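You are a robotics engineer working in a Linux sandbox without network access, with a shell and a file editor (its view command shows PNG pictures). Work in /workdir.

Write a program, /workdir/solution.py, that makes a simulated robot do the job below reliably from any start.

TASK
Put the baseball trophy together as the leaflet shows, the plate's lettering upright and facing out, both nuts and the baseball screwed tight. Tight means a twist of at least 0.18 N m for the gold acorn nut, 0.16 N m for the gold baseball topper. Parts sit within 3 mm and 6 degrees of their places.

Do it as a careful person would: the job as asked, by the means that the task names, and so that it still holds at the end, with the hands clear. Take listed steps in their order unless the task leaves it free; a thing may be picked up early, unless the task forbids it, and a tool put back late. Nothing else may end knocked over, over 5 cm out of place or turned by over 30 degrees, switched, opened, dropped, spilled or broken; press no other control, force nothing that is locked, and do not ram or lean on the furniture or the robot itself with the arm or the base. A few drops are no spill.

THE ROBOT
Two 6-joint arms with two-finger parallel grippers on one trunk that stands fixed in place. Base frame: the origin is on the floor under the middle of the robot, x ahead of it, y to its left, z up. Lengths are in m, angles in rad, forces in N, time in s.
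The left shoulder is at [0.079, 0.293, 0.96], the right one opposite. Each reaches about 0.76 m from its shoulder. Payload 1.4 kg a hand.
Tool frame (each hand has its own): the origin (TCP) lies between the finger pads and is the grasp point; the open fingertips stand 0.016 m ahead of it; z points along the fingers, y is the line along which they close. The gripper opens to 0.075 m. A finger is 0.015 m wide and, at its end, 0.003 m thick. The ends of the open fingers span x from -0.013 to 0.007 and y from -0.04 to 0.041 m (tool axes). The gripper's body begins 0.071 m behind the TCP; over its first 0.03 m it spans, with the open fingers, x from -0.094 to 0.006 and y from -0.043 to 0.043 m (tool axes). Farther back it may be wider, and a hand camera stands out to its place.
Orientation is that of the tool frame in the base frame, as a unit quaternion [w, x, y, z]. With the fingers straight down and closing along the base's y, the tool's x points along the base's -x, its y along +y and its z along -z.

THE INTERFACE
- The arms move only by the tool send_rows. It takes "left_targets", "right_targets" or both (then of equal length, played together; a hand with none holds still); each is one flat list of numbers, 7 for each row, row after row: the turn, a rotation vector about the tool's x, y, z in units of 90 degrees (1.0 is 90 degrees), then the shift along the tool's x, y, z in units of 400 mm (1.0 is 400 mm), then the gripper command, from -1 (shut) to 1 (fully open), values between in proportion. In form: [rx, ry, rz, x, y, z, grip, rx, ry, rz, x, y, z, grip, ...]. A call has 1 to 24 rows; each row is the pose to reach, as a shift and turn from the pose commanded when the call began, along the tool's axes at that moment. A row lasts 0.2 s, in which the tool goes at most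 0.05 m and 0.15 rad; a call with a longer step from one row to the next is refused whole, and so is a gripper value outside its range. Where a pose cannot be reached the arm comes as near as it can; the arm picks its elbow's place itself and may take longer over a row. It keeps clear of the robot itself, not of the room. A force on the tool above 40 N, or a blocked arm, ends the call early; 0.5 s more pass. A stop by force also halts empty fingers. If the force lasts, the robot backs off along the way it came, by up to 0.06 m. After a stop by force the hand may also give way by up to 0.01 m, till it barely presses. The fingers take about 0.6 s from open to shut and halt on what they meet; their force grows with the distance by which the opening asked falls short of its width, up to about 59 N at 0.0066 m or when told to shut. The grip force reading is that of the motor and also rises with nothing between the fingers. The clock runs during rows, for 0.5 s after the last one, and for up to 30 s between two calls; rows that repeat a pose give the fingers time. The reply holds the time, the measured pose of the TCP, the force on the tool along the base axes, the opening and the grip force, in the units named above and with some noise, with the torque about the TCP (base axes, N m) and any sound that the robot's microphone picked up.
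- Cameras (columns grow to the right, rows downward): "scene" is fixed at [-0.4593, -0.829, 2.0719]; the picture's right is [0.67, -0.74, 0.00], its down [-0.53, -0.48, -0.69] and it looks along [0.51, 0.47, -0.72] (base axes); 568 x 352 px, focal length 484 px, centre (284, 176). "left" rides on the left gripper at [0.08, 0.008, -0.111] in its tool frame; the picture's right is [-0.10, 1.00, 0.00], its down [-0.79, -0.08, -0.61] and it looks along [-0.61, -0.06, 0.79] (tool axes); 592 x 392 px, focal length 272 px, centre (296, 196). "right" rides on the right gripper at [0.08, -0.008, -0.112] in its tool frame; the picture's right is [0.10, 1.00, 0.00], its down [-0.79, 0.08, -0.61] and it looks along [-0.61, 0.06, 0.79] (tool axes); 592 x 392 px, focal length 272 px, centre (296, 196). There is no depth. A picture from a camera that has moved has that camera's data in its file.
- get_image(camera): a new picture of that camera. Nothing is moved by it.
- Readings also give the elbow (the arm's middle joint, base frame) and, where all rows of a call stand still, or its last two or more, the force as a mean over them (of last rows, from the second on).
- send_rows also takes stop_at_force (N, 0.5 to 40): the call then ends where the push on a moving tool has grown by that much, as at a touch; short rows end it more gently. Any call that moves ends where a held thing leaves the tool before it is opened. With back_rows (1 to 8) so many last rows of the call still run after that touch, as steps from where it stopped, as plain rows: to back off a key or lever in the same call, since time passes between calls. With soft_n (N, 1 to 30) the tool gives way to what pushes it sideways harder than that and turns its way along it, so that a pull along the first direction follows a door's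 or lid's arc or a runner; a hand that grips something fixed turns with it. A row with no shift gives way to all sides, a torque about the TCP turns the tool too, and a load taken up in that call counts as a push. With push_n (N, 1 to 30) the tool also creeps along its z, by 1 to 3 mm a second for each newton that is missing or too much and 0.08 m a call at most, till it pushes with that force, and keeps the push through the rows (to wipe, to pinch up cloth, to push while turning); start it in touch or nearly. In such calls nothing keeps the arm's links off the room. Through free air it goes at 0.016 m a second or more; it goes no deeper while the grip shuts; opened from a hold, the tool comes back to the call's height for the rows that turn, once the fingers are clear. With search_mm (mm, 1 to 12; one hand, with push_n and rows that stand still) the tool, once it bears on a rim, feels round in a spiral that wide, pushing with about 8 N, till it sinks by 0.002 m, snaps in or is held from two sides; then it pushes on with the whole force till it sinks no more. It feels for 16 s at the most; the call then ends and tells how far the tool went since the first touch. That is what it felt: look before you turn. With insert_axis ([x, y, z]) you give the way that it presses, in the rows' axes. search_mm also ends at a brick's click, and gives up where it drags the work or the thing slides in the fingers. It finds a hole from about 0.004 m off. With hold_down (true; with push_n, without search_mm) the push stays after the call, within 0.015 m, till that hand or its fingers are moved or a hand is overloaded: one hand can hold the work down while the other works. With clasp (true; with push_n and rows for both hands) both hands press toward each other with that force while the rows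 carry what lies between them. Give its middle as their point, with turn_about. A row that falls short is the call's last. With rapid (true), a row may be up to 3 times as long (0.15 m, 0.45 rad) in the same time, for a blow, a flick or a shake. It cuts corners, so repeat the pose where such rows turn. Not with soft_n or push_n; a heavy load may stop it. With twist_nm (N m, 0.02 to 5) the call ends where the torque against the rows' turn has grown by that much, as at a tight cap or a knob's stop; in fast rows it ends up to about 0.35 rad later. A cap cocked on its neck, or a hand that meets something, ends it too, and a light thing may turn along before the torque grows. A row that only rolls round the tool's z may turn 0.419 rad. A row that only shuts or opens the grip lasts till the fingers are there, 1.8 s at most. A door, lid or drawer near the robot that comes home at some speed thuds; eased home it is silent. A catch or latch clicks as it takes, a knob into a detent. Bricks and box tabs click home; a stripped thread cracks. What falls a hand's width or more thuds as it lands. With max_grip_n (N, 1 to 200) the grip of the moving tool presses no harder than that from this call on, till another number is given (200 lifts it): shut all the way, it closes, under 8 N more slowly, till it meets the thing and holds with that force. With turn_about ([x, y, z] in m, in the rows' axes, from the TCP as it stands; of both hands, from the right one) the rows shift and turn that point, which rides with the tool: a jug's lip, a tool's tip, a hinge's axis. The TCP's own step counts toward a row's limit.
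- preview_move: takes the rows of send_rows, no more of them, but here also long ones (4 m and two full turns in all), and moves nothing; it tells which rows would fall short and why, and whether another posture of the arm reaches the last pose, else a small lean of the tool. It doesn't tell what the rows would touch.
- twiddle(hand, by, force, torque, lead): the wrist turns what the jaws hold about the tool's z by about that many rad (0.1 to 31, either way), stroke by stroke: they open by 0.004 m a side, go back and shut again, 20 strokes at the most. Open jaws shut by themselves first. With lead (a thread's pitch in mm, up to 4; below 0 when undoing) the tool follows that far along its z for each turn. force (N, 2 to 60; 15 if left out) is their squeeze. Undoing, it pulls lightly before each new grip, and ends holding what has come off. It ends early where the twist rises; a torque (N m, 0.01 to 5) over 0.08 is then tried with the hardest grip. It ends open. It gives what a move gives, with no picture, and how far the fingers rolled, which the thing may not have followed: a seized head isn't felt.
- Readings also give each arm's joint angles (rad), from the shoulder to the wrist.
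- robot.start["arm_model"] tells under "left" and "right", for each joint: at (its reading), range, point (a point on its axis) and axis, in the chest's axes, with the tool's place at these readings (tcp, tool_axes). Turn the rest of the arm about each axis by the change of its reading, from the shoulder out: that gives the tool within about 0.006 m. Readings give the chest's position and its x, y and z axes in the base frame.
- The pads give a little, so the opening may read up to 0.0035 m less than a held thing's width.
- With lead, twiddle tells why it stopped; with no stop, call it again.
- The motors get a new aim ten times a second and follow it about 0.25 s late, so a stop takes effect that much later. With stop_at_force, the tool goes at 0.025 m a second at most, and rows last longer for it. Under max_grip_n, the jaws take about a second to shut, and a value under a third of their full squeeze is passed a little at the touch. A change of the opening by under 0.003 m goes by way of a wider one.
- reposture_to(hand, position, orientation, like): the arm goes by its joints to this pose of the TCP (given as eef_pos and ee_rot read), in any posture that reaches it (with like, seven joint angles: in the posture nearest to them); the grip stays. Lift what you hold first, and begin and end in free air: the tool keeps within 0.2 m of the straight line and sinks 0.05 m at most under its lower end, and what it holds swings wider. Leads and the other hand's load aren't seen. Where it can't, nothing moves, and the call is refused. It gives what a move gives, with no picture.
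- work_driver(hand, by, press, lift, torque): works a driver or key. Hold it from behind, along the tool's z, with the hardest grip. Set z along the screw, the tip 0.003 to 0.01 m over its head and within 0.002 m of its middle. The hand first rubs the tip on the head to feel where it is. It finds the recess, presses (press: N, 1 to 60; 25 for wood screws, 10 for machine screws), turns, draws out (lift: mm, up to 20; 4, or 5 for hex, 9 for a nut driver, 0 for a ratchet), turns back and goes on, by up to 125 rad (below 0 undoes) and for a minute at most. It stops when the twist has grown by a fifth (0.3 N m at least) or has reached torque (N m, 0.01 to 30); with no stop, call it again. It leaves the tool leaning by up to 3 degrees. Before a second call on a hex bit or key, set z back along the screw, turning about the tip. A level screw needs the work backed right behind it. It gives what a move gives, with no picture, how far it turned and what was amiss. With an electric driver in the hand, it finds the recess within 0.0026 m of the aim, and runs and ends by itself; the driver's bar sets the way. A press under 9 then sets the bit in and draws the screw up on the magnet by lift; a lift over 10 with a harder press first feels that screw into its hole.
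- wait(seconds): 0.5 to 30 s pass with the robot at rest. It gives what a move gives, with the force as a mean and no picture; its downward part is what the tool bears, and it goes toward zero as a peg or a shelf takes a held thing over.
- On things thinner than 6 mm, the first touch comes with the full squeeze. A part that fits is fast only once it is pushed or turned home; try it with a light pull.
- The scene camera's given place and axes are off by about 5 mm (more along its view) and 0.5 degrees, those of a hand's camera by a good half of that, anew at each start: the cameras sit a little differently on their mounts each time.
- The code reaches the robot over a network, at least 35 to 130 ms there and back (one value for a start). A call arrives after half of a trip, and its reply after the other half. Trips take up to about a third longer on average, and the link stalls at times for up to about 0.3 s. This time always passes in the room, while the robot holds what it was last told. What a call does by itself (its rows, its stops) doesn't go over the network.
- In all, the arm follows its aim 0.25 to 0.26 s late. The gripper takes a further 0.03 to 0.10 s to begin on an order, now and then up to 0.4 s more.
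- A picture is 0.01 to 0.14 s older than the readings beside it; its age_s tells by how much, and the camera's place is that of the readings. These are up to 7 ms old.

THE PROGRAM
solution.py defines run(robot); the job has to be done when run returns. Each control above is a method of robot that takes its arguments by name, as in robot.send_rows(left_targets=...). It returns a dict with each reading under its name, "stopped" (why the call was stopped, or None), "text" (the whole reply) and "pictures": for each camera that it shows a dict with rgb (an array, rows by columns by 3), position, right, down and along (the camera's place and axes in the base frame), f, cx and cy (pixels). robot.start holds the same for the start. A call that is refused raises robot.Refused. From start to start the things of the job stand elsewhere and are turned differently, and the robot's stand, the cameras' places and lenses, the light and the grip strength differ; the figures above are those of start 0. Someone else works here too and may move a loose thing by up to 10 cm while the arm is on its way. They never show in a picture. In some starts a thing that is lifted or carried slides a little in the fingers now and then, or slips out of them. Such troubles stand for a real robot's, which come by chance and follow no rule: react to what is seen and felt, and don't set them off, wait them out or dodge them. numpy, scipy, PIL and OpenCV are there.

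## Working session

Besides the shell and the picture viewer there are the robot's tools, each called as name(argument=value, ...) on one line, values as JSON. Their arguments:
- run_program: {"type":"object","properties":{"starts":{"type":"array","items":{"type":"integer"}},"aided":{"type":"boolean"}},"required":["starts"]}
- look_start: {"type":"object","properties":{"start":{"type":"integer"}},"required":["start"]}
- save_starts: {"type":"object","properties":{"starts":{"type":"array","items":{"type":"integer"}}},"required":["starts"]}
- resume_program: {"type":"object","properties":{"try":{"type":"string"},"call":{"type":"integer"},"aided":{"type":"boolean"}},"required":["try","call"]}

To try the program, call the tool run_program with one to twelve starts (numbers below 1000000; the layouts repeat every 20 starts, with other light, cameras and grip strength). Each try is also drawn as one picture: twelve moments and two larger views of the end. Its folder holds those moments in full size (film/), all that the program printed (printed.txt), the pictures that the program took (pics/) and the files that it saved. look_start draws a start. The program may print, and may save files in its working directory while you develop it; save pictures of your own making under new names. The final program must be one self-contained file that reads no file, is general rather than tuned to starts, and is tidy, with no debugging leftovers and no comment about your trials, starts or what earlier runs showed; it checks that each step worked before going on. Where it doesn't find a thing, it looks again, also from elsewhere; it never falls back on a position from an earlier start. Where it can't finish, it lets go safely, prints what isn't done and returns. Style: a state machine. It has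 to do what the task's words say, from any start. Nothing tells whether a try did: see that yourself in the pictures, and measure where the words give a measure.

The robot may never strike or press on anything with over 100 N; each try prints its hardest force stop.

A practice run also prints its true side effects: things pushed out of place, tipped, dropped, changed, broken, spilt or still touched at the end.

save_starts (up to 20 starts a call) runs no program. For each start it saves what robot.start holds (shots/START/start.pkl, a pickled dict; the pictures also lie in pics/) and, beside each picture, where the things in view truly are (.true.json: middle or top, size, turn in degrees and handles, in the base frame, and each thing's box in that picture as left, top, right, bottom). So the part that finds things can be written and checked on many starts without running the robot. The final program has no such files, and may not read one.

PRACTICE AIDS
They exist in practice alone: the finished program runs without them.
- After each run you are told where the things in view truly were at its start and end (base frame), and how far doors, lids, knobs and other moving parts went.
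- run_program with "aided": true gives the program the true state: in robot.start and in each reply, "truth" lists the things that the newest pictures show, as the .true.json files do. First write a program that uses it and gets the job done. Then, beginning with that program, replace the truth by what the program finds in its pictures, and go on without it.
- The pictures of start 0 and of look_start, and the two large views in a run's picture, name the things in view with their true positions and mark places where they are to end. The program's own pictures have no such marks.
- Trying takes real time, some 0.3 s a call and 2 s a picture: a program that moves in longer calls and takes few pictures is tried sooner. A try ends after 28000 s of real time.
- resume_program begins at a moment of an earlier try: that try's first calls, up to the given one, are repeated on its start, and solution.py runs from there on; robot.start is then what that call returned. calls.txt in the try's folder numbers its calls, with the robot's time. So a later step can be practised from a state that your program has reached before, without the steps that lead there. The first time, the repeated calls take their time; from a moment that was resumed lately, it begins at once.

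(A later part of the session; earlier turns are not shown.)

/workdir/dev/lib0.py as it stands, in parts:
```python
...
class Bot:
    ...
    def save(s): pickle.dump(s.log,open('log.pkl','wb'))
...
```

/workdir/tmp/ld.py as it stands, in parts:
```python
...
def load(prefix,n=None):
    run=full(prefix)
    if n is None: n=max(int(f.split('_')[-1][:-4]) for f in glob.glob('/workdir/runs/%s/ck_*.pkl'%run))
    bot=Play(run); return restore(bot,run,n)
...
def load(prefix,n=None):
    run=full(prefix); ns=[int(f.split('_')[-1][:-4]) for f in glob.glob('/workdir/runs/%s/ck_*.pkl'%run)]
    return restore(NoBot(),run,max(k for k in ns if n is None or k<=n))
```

run_program(starts=[125,127,130,131,132,135,138,140,157,159,161,162])

```text
start 125: the program ran to its end; ended at 1368 s after 678 calls; force stops 0; side effects: none; picture: runs/055_start125/film.png
truly, at the start (base frame, m): lettered plate middle [0.437, 0.12, 0.744], turned -113.0 degrees; gold foot ring middle [0.627, 0.099, 0.728], turned 66.0 degrees; red column middle [0.394, 0.033, 0.762], turned -94.0 degrees; gold foot ring middle [0.435, -0.231, 0.728], turned 61.0 degrees; red column middle [0.427, -0.421, 0.762], turned -115.0 degrees; marble top slab middle [0.336, -0.317, 0.733], turned 98.0 degrees; gold acorn nut middle [0.568, 0.049, 0.74], turned 107.0 degrees; gold acorn nut middle [0.55, -0.321, 0.74], turned -44.0 degrees; gold baseball topper middle [0.488, 0.237, 0.763], turned 100.0 degrees; slotted block middle [0.437, 0.12, 0.726], turned -113.0 degrees; marble trophy base middle [0.504, -0.092, 0.796], turned -93.0 degrees
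truly, at the end (base frame, m): lettered plate middle [0.31, -0.111, 0.766], turned -94.0 degrees; gold foot ring middle [0.346, -0.176, 0.752], turned -26.0 degrees; red column middle [0.346, -0.175, 0.802], turned 169.0 degrees; gold foot ring middle [0.354, -0.052, 0.752], turned 101.0 degrees; red column middle [0.353, -0.052, 0.802], turned -91.0 degrees; marble top slab middle [0.349, -0.113, 0.858], turned 86.0 degrees; gold acorn nut middle [0.346, -0.176, 0.877], turned 44.0 degrees; gold acorn nut middle [0.354, -0.052, 0.877], turned -134.0 degrees; gold baseball topper middle [0.349, -0.113, 0.9], turned 65.0 degrees; folded grey jeans middle [0.55, 0.678, 0.76], turned -92.0 degrees; folded grey jeans middle [0.558, 0.679, 0.733], turned -95.0 degrees
Trouble: the plate is not in its place
Trouble: the plate is not where it should be
Trouble: the ring is not where it should be
The trophy is together.

start 127: the program ran to its end; ended at 1366 s after 682 calls; force stops 0; side effects: none; picture: runs/055_start127/film.png
truly, at the start (base frame, m): lettered plate middle [0.459, 0.089, 0.744], turned -83.0 degrees; gold foot ring middle [0.692, 0.106, 0.728], turned 55.0 degrees; red column middle [0.643, 0.063, 0.762], turned -106.0 degrees; gold foot ring middle [0.489, -0.218, 0.728], turned 66.0 degrees; red column middle [0.408, -0.137, 0.762], turned -156.0 degrees; marble top slab middle [0.427, -0.361, 0.733], turned 63.0 degrees; gold acorn nut middle [0.454, 0.221, 0.74], turned -33.0 degrees; gold acorn nut middle [0.634, -0.348, 0.74], turned -77.0 degrees; gold baseball topper middle [0.409, -0.026, 0.763], turned 96.0 degrees; slotted block middle [0.459, 0.089, 0.726], turned -83.0 degrees; marble trophy base middle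 [0.575, -0.092, 0.796], turned -93.0 degrees
truly, at the end (base frame, m): lettered plate middle [0.355, -0.198, 0.766], turned -93.0 degrees; gold foot ring middle [0.391, -0.261, 0.752], turned -28.0 degrees; red column middle [0.392, -0.26, 0.802], turned -122.0 degrees; gold foot ring middle [0.396, -0.137, 0.752], turned 63.0 degrees; red column middle [0.397, -0.136, 0.802], turned 170.0 degrees; marble top slab middle [0.394, -0.198, 0.858], turned 87.0 degrees; gold acorn nut middle [0.397, -0.137, 0.877], turned -90.0 degrees; gold baseball topper middle [0.394, -0.198, 0.9], turned 53.0 degrees; marble trophy base middle [0.384, -0.198, 0.796], turned -93.0 degrees
The trophy is together.

start 130: the program ran to its end; ended at 1281 s after 629 calls; force stops 0; side effects: none; picture: runs/055_start130/film.png
truly, at the start (base frame, m): lettered plate middle [0.391, 0.22, 0.744], turned -68.0 degrees; gold foot ring middle [0.525, 0.178, 0.728], turned 55.0 degrees; red column middle [0.441, 0.114, 0.762], turned -42.0 degrees; gold foot ring middle [0.555, -0.202, 0.728], turned 54.0 degrees; red column middle [0.557, -0.281, 0.762], turned 44.0 degrees; marble top slab middle [0.375, -0.239, 0.733], turned -69.0 degrees; gold acorn nut middle [0.382, 0.083, 0.74], turned -38.0 degrees; gold acorn nut middle [0.61, -0.318, 0.74], turned -68.0 degrees; gold baseball topper middle [0.448, 0.415, 0.763], turned 38.0 degrees; slotted block middle [0.391, 0.22, 0.726], turned -68.0 degrees; marble trophy base middle [0.504, -0.021, 0.796], turned -93.0 degrees
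truly, at the end (base frame, m): lettered plate middle [0.309, -0.157, 0.766], turned -94.0 degrees; gold foot ring middle [0.345, -0.221, 0.752], turned -79.0 degrees; red column middle [0.344, -0.221, 0.802], turned -92.0 degrees; gold foot ring middle [0.353, -0.097, 0.752], turned -13.0 degrees; red column middle [0.352, -0.096, 0.802], turned 145.0 degrees; marble top slab middle [0.348, -0.159, 0.858], turned -94.0 degrees; gold acorn nut middle [0.353, -0.097, 0.877], turned -8.0 degrees; gold acorn nut middle [0.345, -0.221, 0.877], turned -98.0 degrees; gold baseball topper middle [0.348, -0.159, 0.9], turned -42.0 degrees; slotted block middle [0.387, 0.219, 0.726], turned -67.0 degrees
Trouble: the ring is not where it should be
Trouble: the right arm stopped in row 10 (right hand): the held thing left the tool; the commanded pose is now the measured one
The trophy is together.

start 131: the program ran to its end; ended at 1318 s after 644 calls; force stops 0; side effects: none; picture: runs/055_start131/film.png
truly, at the start (base frame, m): lettered plate middle [0.438, -0.038, 0.744], turned -85.0 degrees; gold foot ring middle [0.591, -0.054, 0.728], turned 50.0 degrees; red column middle [0.635, 0.052, 0.762], turned -115.0 degrees; gold foot ring middle [0.428, -0.28, 0.728], turned 46.0 degrees; red column middle [0.676, -0.554, 0.762], turned 4.0 degrees; marble top slab middle [0.425, -0.466, 0.733], turned -166.0 degrees; gold acorn nut middle [0.437, 0.141, 0.74], turned -19.0 degrees; gold acorn nut middle [0.371, -0.232, 0.74], turned -109.0 degrees; gold baseball topper middle [0.488, 0.202, 0.763], turned -78.0 degrees; slotted block middle [0.438, -0.038, 0.726], turned -85.0 degrees; marble trophy base middle [0.539, -0.198, 0.796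], turned -93.0 degrees
truly, at the end (base frame, m): lettered plate middle [0.33, -0.201, 0.766], turned -92.0 degrees; gold foot ring middle [0.367, -0.264, 0.752], turned 33.0 degrees; red column middle [0.367, -0.264, 0.802], turned -131.0 degrees; gold foot ring middle [0.372, -0.14, 0.752], turned 115.0 degrees; red column middle [0.371, -0.139, 0.802], turned 32.0 degrees; marble top slab middle [0.37, -0.201, 0.858], turned -92.0 degrees; gold acorn nut middle [0.367, -0.264, 0.877], turned -62.0 degrees; gold acorn nut middle [0.372, -0.14, 0.877], turned -144.0 degrees; gold baseball topper middle [0.37, -0.201, 0.9], turned -125.0 degrees; folded grey jeans middle [0.586, 0.572, 0.76], turned -92.0 degrees; marble trophy base middle [0.36, -0.202, 0.796], turned -92.0 degrees; folded grey jeans middle [0.594, 0.573, 0.733], turned -95.0 degrees
Trouble: the nut is not where it should be
The trophy is together.

start 132: the program ran to its end; ended at 1254 s after 605 calls; force stops 0; side effects: none; picture: runs/055_start132/film.png
truly, at the start (base frame, m): lettered plate middle [0.59, 0.043, 0.744], turned -54.0 degrees; gold foot ring middle [0.463, 0.019, 0.728], turned 30.0 degrees; red column middle [0.651, 0.088, 0.762], turned -66.0 degrees; gold foot ring middle [0.463, -0.334, 0.728], turned 73.0 degrees; red column middle [0.435, -0.473, 0.762], turned -31.0 degrees; marble top slab middle [0.394, -0.594, 0.733], turned -8.0 degrees; gold acorn nut middle [0.568, 0.217, 0.74], turned 109.0 degrees; gold acorn nut middle [0.363, -0.316, 0.74], turned -54.0 degrees; gold baseball topper middle [0.371, -0.086, 0.763], turned 12.0 degrees; folded grey jeans middle [0.55, 0.607, 0.76], turned -92.0 degrees; folded grey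 jeans middle [0.558, 0.608, 0.733], turned -95.0 degrees
truly, at the end (base frame, m): lettered plate middle [0.324, -0.163, 0.766], turned -93.0 degrees; gold foot ring middle [0.36, -0.227, 0.752], turned -108.0 degrees; red column middle [0.359, -0.226, 0.802], turned -142.0 degrees; gold foot ring middle [0.366, -0.103, 0.752], turned 85.0 degrees; red column middle [0.366, -0.102, 0.802], turned 12.0 degrees; marble top slab middle [0.363, -0.164, 0.858], turned 87.0 degrees; gold acorn nut middle [0.36, -0.226, 0.877], turned -8.0 degrees; gold acorn nut middle [0.366, -0.103, 0.877], turned -66.0 degrees; gold baseball topper middle [0.363, -0.164, 0.9], turned -20.0 degrees; folded grey jeans middle [0.55, 0.607, 0.76], turned -92.0 degrees; folded grey jeans middle [0.558, 0.608, 0.733], turned -95.0 degrees
Trouble: the nut is not where it should be
The trophy is together.

start 135: the program ran to its end; ended at 1302 s after 623 calls; force stops 0; side effects: none; picture: runs/055_start135/film.png
truly, at the start (base frame, m): lettered plate middle [0.421, 0.002, 0.744], turned -62.0 degrees; gold foot ring middle [0.544, 0.002, 0.728], turned 17.0 degrees; red column middle [0.363, 0.086, 0.762], turned -25.0 degrees; gold foot ring middle [0.404, -0.28, 0.728], turned 32.0 degrees; red column middle [0.497, -0.526, 0.762], turned 23.0 degrees; marble top slab middle [0.363, -0.435, 0.733], turned 109.0 degrees; gold acorn nut middle [0.518, 0.255, 0.74], turned 21.0 degrees; gold acorn nut middle [0.45, -0.581, 0.74], turned -162.0 degrees; gold baseball topper middle [0.317, -0.023, 0.763], turned 115.0 degrees; slotted block middle [0.421, 0.002, 0.726], turned -62.0 degrees; marble trophy base middle [0.504, -0.162, 0.796], turned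 -93.0 degrees
truly, at the end (base frame, m): lettered plate middle [0.318, -0.163, 0.766], turned -94.0 degrees; gold foot ring middle [0.353, -0.228, 0.752], turned -23.0 degrees; red column middle [0.353, -0.227, 0.802], turned -148.0 degrees; gold foot ring middle [0.362, -0.104, 0.752], turned 60.0 degrees; red column middle [0.362, -0.103, 0.802], turned 0.0 degrees; marble top slab middle [0.357, -0.166, 0.858], turned 86.0 degrees; gold acorn nut middle [0.353, -0.228, 0.877], turned -70.0 degrees; gold acorn nut middle [0.362, -0.104, 0.877], turned -161.0 degrees; gold baseball topper middle [0.357, -0.166, 0.9], turned 52.0 degrees; folded grey jeans middle [0.55, 0.607, 0.76], turned -92.0 degrees; folded grey jeans middle [0.558, 0.608, 0.733], turned -95.0 degrees
The trophy is together.

start 138: the program ran to its end; ended at 1351 s after 638 calls; force stops 0; side effects: none; picture: runs/055_start138/film.png
truly, at the start (base frame, m): lettered plate middle [0.421, 0.109, 0.744], turned -104.0 degrees; gold foot ring middle [0.608, 0.022, 0.728], turned 16.0 degrees; red column middle [0.726, 0.16, 0.762], turned 92.0 degrees; gold foot ring middle [0.511, -0.301, 0.728], turned 64.0 degrees; red column middle [0.558, -0.354, 0.762], turned 150.0 degrees; marble top slab middle [0.398, -0.398, 0.733], turned -61.0 degrees; gold acorn nut middle [0.489, 0.181, 0.74], turned 143.0 degrees; gold acorn nut middle [0.596, -0.472, 0.74], turned 127.0 degrees; gold baseball topper middle [0.509, 0.286, 0.763], turned -45.0 degrees; slotted block middle [0.421, 0.109, 0.726], turned -104.0 degrees; marble trophy base middle [0.539, -0.127, 0.796], turned -93.0 degrees; folded grey jeans middle [0.586, 0.643, 0.76], turned -92.0 degrees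; folded grey jeans middle [0.594, 0.644, 0.733], turned -95.0 degrees
truly, at the end (base frame, m): lettered plate middle [0.324, -0.186, 0.766], turned -92.0 degrees; gold foot ring middle [0.361, -0.25, 0.752], turned 11.0 degrees; red column middle [0.361, -0.25, 0.802], turned 31.0 degrees; gold foot ring middle [0.367, -0.125, 0.752], turned -4.0 degrees; red column middle [0.367, -0.125, 0.802], turned -109.0 degrees; marble top slab middle [0.364, -0.187, 0.858], turned -92.0 degrees; gold acorn nut middle [0.367, -0.125, 0.877], turned 133.0 degrees; gold baseball topper middle [0.364, -0.187, 0.9], turned -108.0 degrees; folded grey jeans middle [0.586, 0.643, 0.76], turned -92.0 degrees; marble trophy base middle [0.354, -0.187, 0.796], turned -93.0 degrees; folded grey jeans middle [0.594, 0.644, 0.733], turned -95.0 degrees
Trouble: the ring is not where it should be
The trophy is together.

start 140: the program ran to its end; ended at 1476 s after 766 calls; force stops 0; side effects: none; picture: runs/055_start140/film.png
truly, at the start (base frame, m): lettered plate middle [0.498, 0.199, 0.744], turned -96.0 degrees; gold foot ring middle [0.58, 0.159, 0.728], turned 45.0 degrees; red column middle [0.378, 0.017, 0.762], turned 5.0 degrees; gold foot ring middle [0.64, -0.207, 0.728], turned 26.0 degrees; red column middle [0.399, -0.412, 0.762], turned 90.0 degrees; marble top slab middle [0.487, -0.272, 0.733], turned -62.0 degrees; gold acorn nut middle [0.55, 0.285, 0.74], turned -123.0 degrees; gold acorn nut middle [0.376, -0.19, 0.74], turned -166.0 degrees; gold baseball topper middle [0.665, 0.188, 0.763], turned -119.0 degrees; slotted block middle [0.498, 0.199, 0.726], turned -96.0 degrees; marble trophy base middle [0.575,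 -0.021, 0.796], turned -93.0 degrees
truly, at the end (base frame, m): lettered plate middle [0.356, -0.193, 0.766], turned -95.0 degrees; gold foot ring middle [0.391, -0.257, 0.752], turned 0.0 degrees; red column middle [0.39, -0.258, 0.802], turned -48.0 degrees; gold foot ring middle [0.399, -0.133, 0.752], turned 85.0 degrees; red column middle [0.399, -0.133, 0.802], turned 101.0 degrees; marble top slab middle [0.395, -0.195, 0.858], turned -94.0 degrees; gold acorn nut middle [0.391, -0.257, 0.877], turned -164.0 degrees; gold acorn nut middle [0.4, -0.133, 0.877], turned 150.0 degrees; gold baseball topper middle [0.395, -0.195, 0.9], turned 146.0 degrees; marble trophy base middle [0.385, -0.195, 0.796], turned -94.0 degrees
Trouble: the ring is not where it should be
The trophy is together.

start 157: the program ran to its end; ended at 1466 s after 776 calls; force stops 0; side effects: none; picture: runs/055_start157/film.png
truly, at the start (base frame, m): lettered plate middle [0.446, -0.048, 0.744], turned -63.0 degrees; gold foot ring middle [0.558, -0.02, 0.728], turned 47.0 degrees; red column middle [0.522, 0.107, 0.762], turned -49.0 degrees; gold foot ring middle [0.527, -0.403, 0.728], turned 62.0 degrees; red column middle [0.615, -0.46, 0.762], turned 98.0 degrees; marble top slab middle [0.416, -0.479, 0.733], turned 51.0 degrees; gold acorn nut middle [0.491, 0.052, 0.74], turned 115.0 degrees; gold acorn nut middle [0.709, -0.659, 0.74], turned 83.0 degrees; gold baseball topper middle [0.41, -0.182, 0.763], turned 134.0 degrees; folded grey jeans middle [0.621, 0.537, 0.76], turned -92.0 degrees; folded grey jeans middle [0.629, 0.537, 0.733], turned -95.0 degrees
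truly, at the end (base frame, m): lettered plate middle [0.377, -0.257, 0.766], turned -93.0 degrees; gold foot ring middle [0.412, -0.322, 0.752], turned -4.0 degrees; red column middle [0.413, -0.322, 0.802], turned -110.0 degrees; gold foot ring middle [0.422, -0.198, 0.752], turned 12.0 degrees; red column middle [0.421, -0.198, 0.802], turned 107.0 degrees; marble top slab middle [0.418, -0.26, 0.858], turned 86.0 degrees; gold acorn nut middle [0.422, -0.198, 0.877], turned 42.0 degrees; gold acorn nut middle [0.413, -0.322, 0.877], turned 51.0 degrees; gold baseball topper middle [0.418, -0.26, 0.9], turned 115.0 degrees; marble trophy base middle [0.407, -0.259, 0.796], turned -94.0 degrees
The trophy is together.

start 159: the program ran to its end; ended at 1332 s after 639 calls; force stops 0; side effects: none; picture: runs/055_start159/film.png
truly, at the start (base frame, m): lettered plate middle [0.428, 0.035, 0.744], turned -111.0 degrees; gold foot ring middle [0.525, 0.085, 0.728], turned 28.0 degrees; red column middle [0.373, -0.11, 0.762], turned 147.0 degrees; gold foot ring middle [0.458, -0.289, 0.728], turned 49.0 degrees; red column middle [0.642, -0.384, 0.762], turned 17.0 degrees; marble top slab middle [0.573, -0.432, 0.733], turned -42.0 degrees; gold acorn nut middle [0.621, 0.078, 0.74], turned 96.0 degrees; gold acorn nut middle [0.457, -0.448, 0.74], turned 152.0 degrees; gold baseball topper middle [0.556, 0.167, 0.763], turned -32.0 degrees; slotted block middle [0.428, 0.035, 0.726], turned -111.0 degrees; marble trophy base middle [0.539, -0.127, 0.796], turned -93.0 degrees
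truly, at the end (base frame, m): lettered plate middle [0.322, -0.163, 0.766], turned -93.0 degrees; gold foot ring middle [0.358, -0.226, 0.752], turned -20.0 degrees; red column middle [0.365, -0.102, 0.802], turned 116.0 degrees; gold foot ring middle [0.365, -0.102, 0.752], turned 60.0 degrees; red column middle [0.358, -0.226, 0.802], turned 13.0 degrees; marble top slab middle [0.361, -0.165, 0.858], turned 87.0 degrees; gold acorn nut middle [0.365, -0.103, 0.877], turned 152.0 degrees; gold baseball topper middle [0.361, -0.165, 0.9], turned -65.0 degrees; folded grey jeans middle [0.586, 0.643, 0.76], turned -92.0 degrees
The trophy is together.

start 161: the program ran to its end; ended at 1494 s after 748 calls; force stops 0; side effects: none; picture: runs/055_start161/film.png
truly, at the start (base frame, m): lettered plate middle [0.565, 0.19, 0.744], turned -100.0 degrees; gold foot ring middle [0.639, 0.144, 0.728], turned 49.0 degrees; red column middle [0.767, 0.2, 0.762], turned 161.0 degrees; gold foot ring middle [0.459, -0.218, 0.728], turned 74.0 degrees; red column middle [0.564, -0.294, 0.762], turned -96.0 degrees; marble top slab middle [0.485, -0.413, 0.733], turned 175.0 degrees; gold acorn nut middle [0.513, 0.3, 0.74], turned 53.0 degrees; gold acorn nut middle [0.668, -0.272, 0.74], turned -39.0 degrees; gold baseball topper middle [0.455, 0.112, 0.763], turned -143.0 degrees; slotted block middle [0.565, 0.19, 0.726], turned -100.0 degrees; marble trophy base middle [0.61, -0.056, 0.796], turned -93.0 degrees
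truly, at the end (base frame, m): lettered plate middle [0.391, -0.198, 0.766], turned -93.0 degrees; gold foot ring middle [0.426, -0.262, 0.752], turned -37.0 degrees; red column middle [0.427, -0.263, 0.802], turned 82.0 degrees; gold foot ring middle [0.433, -0.137, 0.752], turned 42.0 degrees; red column middle [0.433, -0.137, 0.802], turned 170.0 degrees; marble top slab middle [0.43, -0.2, 0.858], turned -92.0 degrees; gold acorn nut middle [0.427, -0.262, 0.877], turned -5.0 degrees; gold acorn nut middle [0.433, -0.138, 0.877], turned -49.0 degrees; gold baseball topper middle [0.43, -0.2, 0.9], turned 170.0 degrees; marble trophy base middle [0.42, -0.199, 0.796], turned -93.0 degrees
The trophy is together.

start 162: the program ran to its end; ended at 1286 s after 621 calls; force stops 0; side effects: none; picture: runs/055_start162/film.png
truly, at the start (base frame, m): lettered plate middle [0.395, 0.182, 0.744], turned -93.0 degrees; gold foot ring middle [0.55, 0.197, 0.728], turned 13.0 degrees; red column middle [0.609, 0.155, 0.762], turned 140.0 degrees; gold foot ring middle [0.544, -0.179, 0.728], turned 35.0 degrees; red column middle [0.411, -0.41, 0.762], turned 146.0 degrees; marble top slab middle [0.479, -0.308, 0.733], turned -47.0 degrees; gold acorn nut middle [0.41, 0.305, 0.74], turned -108.0 degrees; gold acorn nut middle [0.375, -0.147, 0.74], turned 104.0 degrees; gold baseball topper middle [0.418, 0.418, 0.763], turned -67.0 degrees; slotted block middle [0.395, 0.182, 0.726], turned -93.0 degrees; marble trophy base middle [0.504, -0.021, 0.796], turned -93.0 degrees
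truly, at the end (base frame, m): lettered plate middle [0.308, -0.133, 0.766], turned -98.0 degrees; gold foot ring middle [0.339, -0.2, 0.752], turned -84.0 degrees; red column middle [0.338, -0.2, 0.802], turned 58.0 degrees; gold foot ring middle [0.356, -0.077, 0.752], turned -64.0 degrees; red column middle [0.355, -0.076, 0.802], turned 170.0 degrees; marble top slab middle [0.347, -0.138, 0.858], turned -98.0 degrees; gold acorn nut middle [0.339, -0.2, 0.877], turned 143.0 degrees; gold acorn nut middle [0.356, -0.077, 0.877], turned 87.0 degrees; gold baseball topper middle [0.347, -0.138, 0.9], turned -151.0 degrees; folded grey jeans middle [0.55, 0.749, 0.76], turned -92.0 degrees
The trophy is together.
```

```bash
cd /workdir; grep reposture runs/055_start130/calls.txt | tr '\n' ';'; echo; python - <<'E'
import glob,json,numpy as np
from PIL import Image, ImageDraw
def pics(s): return sorted(glob.glob('/workdir/runs/055_start%d/pics/*.png'%s))[3:]
def calls(s): return [l.split() for l in open('/workdir/runs/055_start%d/calls.txt'%s) if l[0].isdigit()]
def sheet(items,name,w,cols):
    ims=[]
    for s,i in items:
        im=Image.open(pics(s)[i]).convert('RGB').rotate(180).resize((w,w*2//3),Image.LANCZOS); ImageDraw.Draw(im).text((5,5),'%d %d'%(s,i),fill=(255,255,0)); ims.append(np.array(im))
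    ims+=[ims[0]*0]*(-len(ims)%cols)
    Image.fromarray(np.vstack([np.hstack(ims[i:i+cols]) for i in range(0,len(ims),cols)])).save('/workdir/tmp/'+name)
sheet([(s,-1) for s in (125,127,130,131,132,135,138,140,157,159,161,162)],'v.png',480,3)
c=[x for x in calls(125) if x[-1]=='get_image']; p=pics(125)
print(' | '.join('%d %s'%(i,np.round(json.load(open(p[i][:-3]+'json'))['position'],2)) for i in range(18,62)))
c=calls(130); g=[int(x[0]) for x in c if x[-1]=='get_image']; p=pics(130); items=[]
for x in c:
    if x[-1]=='reposture_to' and int(x[0])>26:
        k=sum(n<int(x[0]) for n in g)
        if 'right' in p[k-1] and 'right' in p[k] and g[k]-int(x[0])<=3: items+=[(130,k-1),(130,k),(130,k+1)]
print(items); sheet(items,'v2.png',400,3)
E
```

```text
1 0.8 s reposture_to;3 5.5 s reposture_to;15 21.6 s reposture_to;27 41.7 s reposture_to;76 112.3 s reposture_to;103 156.6 s reposture_to;134 207.8 s reposture_to;154 243.0 s reposture_to;202 322.1 s reposture_to;223 356.8 s reposture_to;258 411.3 s reposture_to;378 714.3 s reposture_to;501 1007.7 s reposture_to;510 1020.5 s reposture_to;529 1050.9 s reposture_to;607 1245.9 s reposture_to;
18 [ 0.41 -0.23  0.81] | 19 [ 0.39 -0.23  0.81] | 20 [ 0.36 -0.24  0.81] | 21 [ 0.34 -0.24  0.81] | 22 [ 0.31 -0.24  0.82] | 23 [ 0.31 -0.25  0.86] | 24 [ 0.39 -0.    0.87] | 25 [ 0.39 -0.    0.84] | 26 [ 0.39 -0.    0.82] | 27 [ 0.39 -0.    0.85] | 28 [ 0.31 -0.24  0.86] | 29 [ 0.31 -0.24  0.85] | 30 [ 0.31 -0.24  0.85] | 31 [ 0.31 -0.24  0.85] | 32 [ 0.31 -0.24  0.84] | 33 [ 0.31 -0.24  0.87] | 34 [ 0.25 -0.01  1.05] | 35 [ 0.23 -0.16  1.08] | 36 [ 0.26 -0.22  1.05] | 37 [ 0.27 -0.01  1.05] | 38 [ 0.27 -0.02  1.08] | 39 [ 0.27 -0.15  1.06] | 40 [ 0.28 -0.2   1.06] | 41 [ 0.28 -0.15  1.06] | 42 [ 0.28 -0.08  1.07] | 43 [ 0.22 -0.06  1.06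] | 44 [ 0.22 -0.06  1.06] | 45 [ 0.31 -0.24  0.87] | 46 [ 0.31 -0.24  0.87] | 47 [0.33 0.   0.86] | 48 [0.33 0.   0.82] | 49 [0.33 0.01 0.8 ] | 50 [0.34 0.01 0.84] | 51 [0.34 0.01 0.82] | 52 [0.34 0.01 0.82] | 53 [0.34 0.01 0.82] | 54 [0.34 0.01 0.82] | 55 [0.34 0.01 0.82] | 56 [0.34 0.01 0.82] | 57 [0.34 0.01 0.8 ] | 58 [0.34 0.01 0.84] | 59 [ 0.28 -0.26  1.07] | 60 [ 0.26 -0.06  1.09] | 61 [ 0.31 -0.45  0.9 ]
[(130, 77), (130, 78), (130, 79)]
```

View /workdir/tmp/v.png

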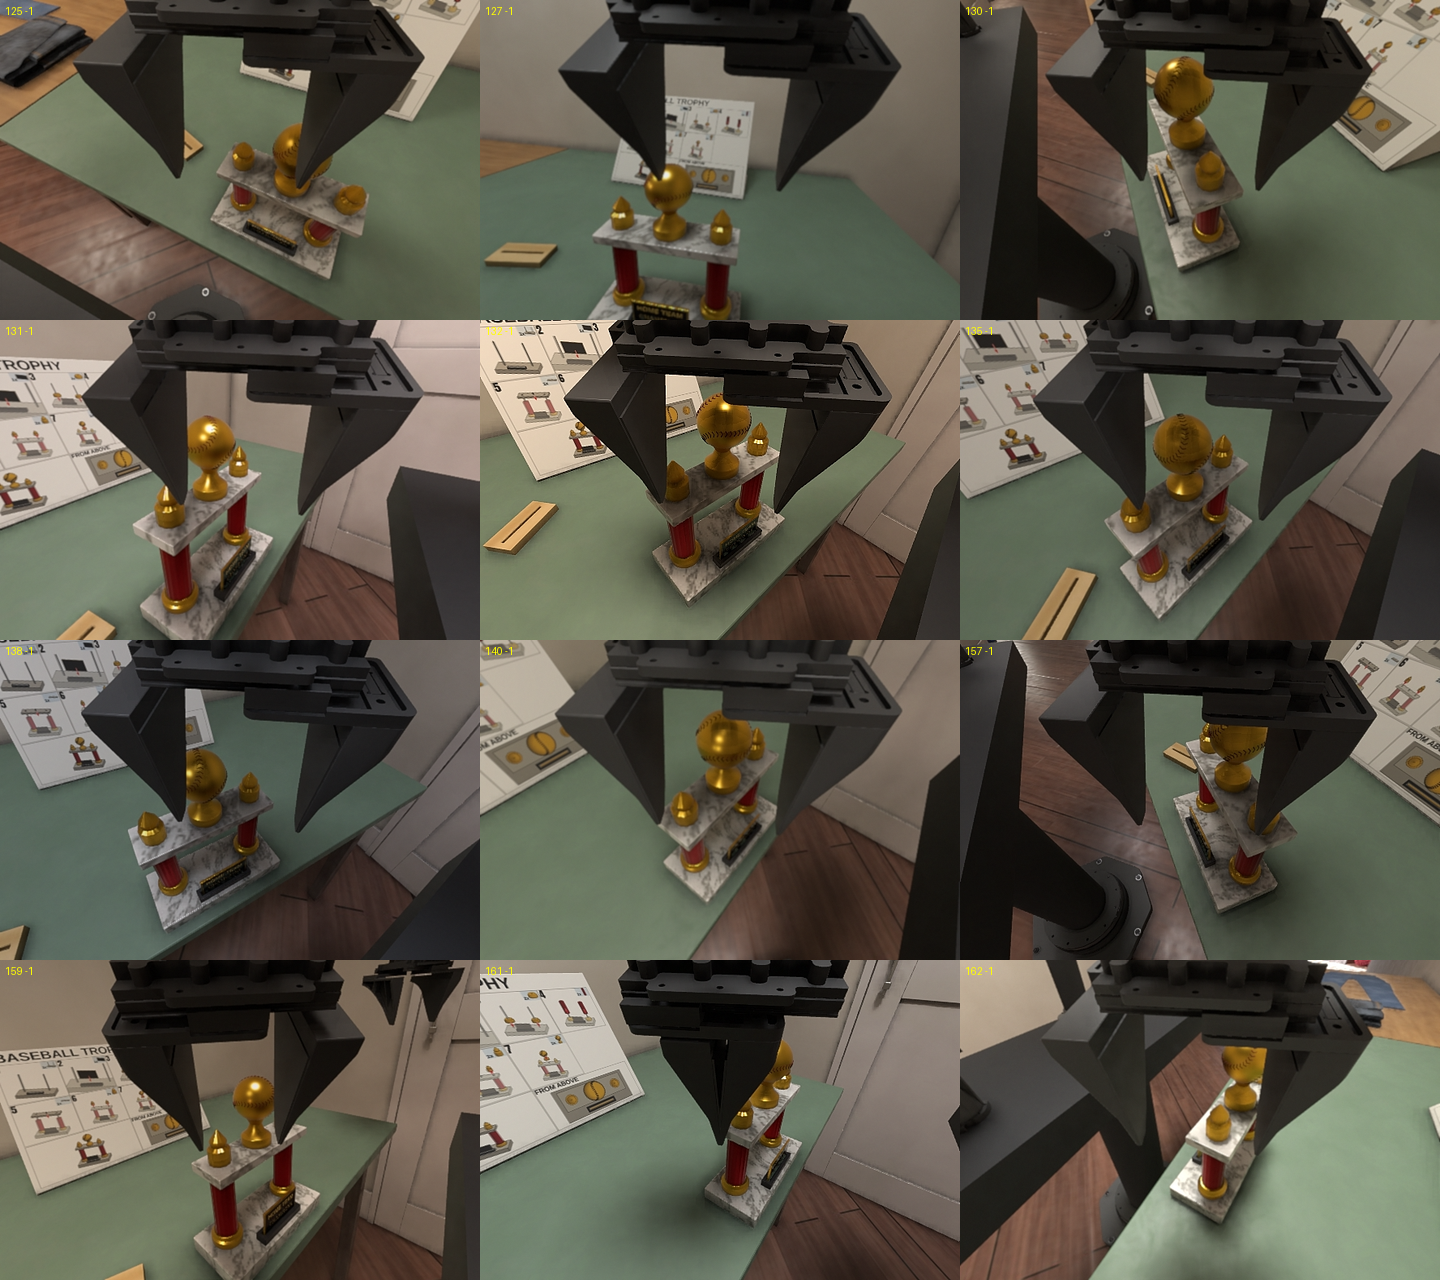

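View /workdir/tmp/v2.png

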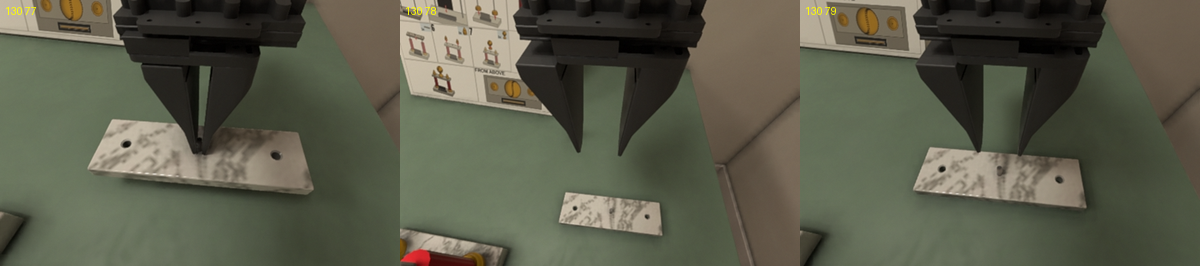

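```bash
cd /workdir; python - <<'E'
import glob,json,numpy as np
from PIL import Image, ImageDraw
def pics(s): return sorted(glob.glob('/workdir/runs/055_start%d/pics/*.png'%s))[3:]
ims=[]
for s,i in ((159,-2),(159,-3),(159,-4),(125,33),(125,47),(125,58)):
    im=Image.open(pics(s)[i]).convert('RGB').rotate(180).resize((500,331),Image.LANCZOS); ImageDraw.Draw(im).text((5,5),'%d %d'%(s,i),fill=(255,255,0)); ims.append(np.array(im))
Image.fromarray(np.vstack([np.hstack(ims[i:i+3]) for i in (0,3)])).save('/workdir/tmp/v.png')
E
grep -l "not where it should be" runs/05[45]_*/printed.txt | wc -l; cat runs/05[45]_*/printed.txt | sort | uniq -c | cut -c1-120; cmp solution.py runs/055_start125/solution.py && cmp solution.py runs/054_start124/solution.py && echo "solution.py is the tested file"
```

```text
12
     24 The trophy is together.
      2 Trouble: the base is not where it should be
      4 Trouble: the nut is not where it should be
      1 Trouble: the plate does not go on
      1 Trouble: the plate is not in its place
      2 Trouble: the plate is not where it should be
      2 Trouble: the right arm stopped in row 10 (right hand): the held thing left the tool; the commanded pose is now t
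      5 Trouble: the ring is not where it should be
      1 Trouble: the slab is not where it should be
      1 Trouble: the topper is not where it should be
solution.py is the tested file
```

View /workdir/tmp/v.png

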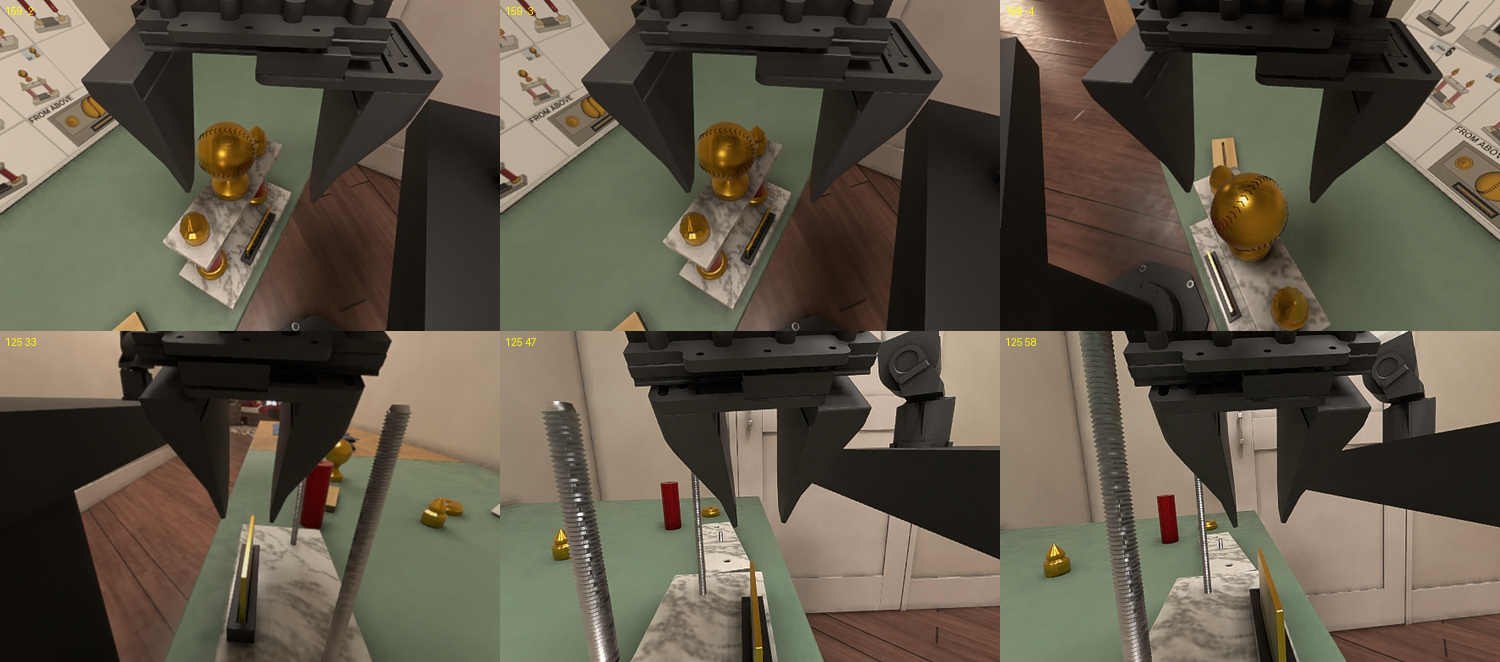

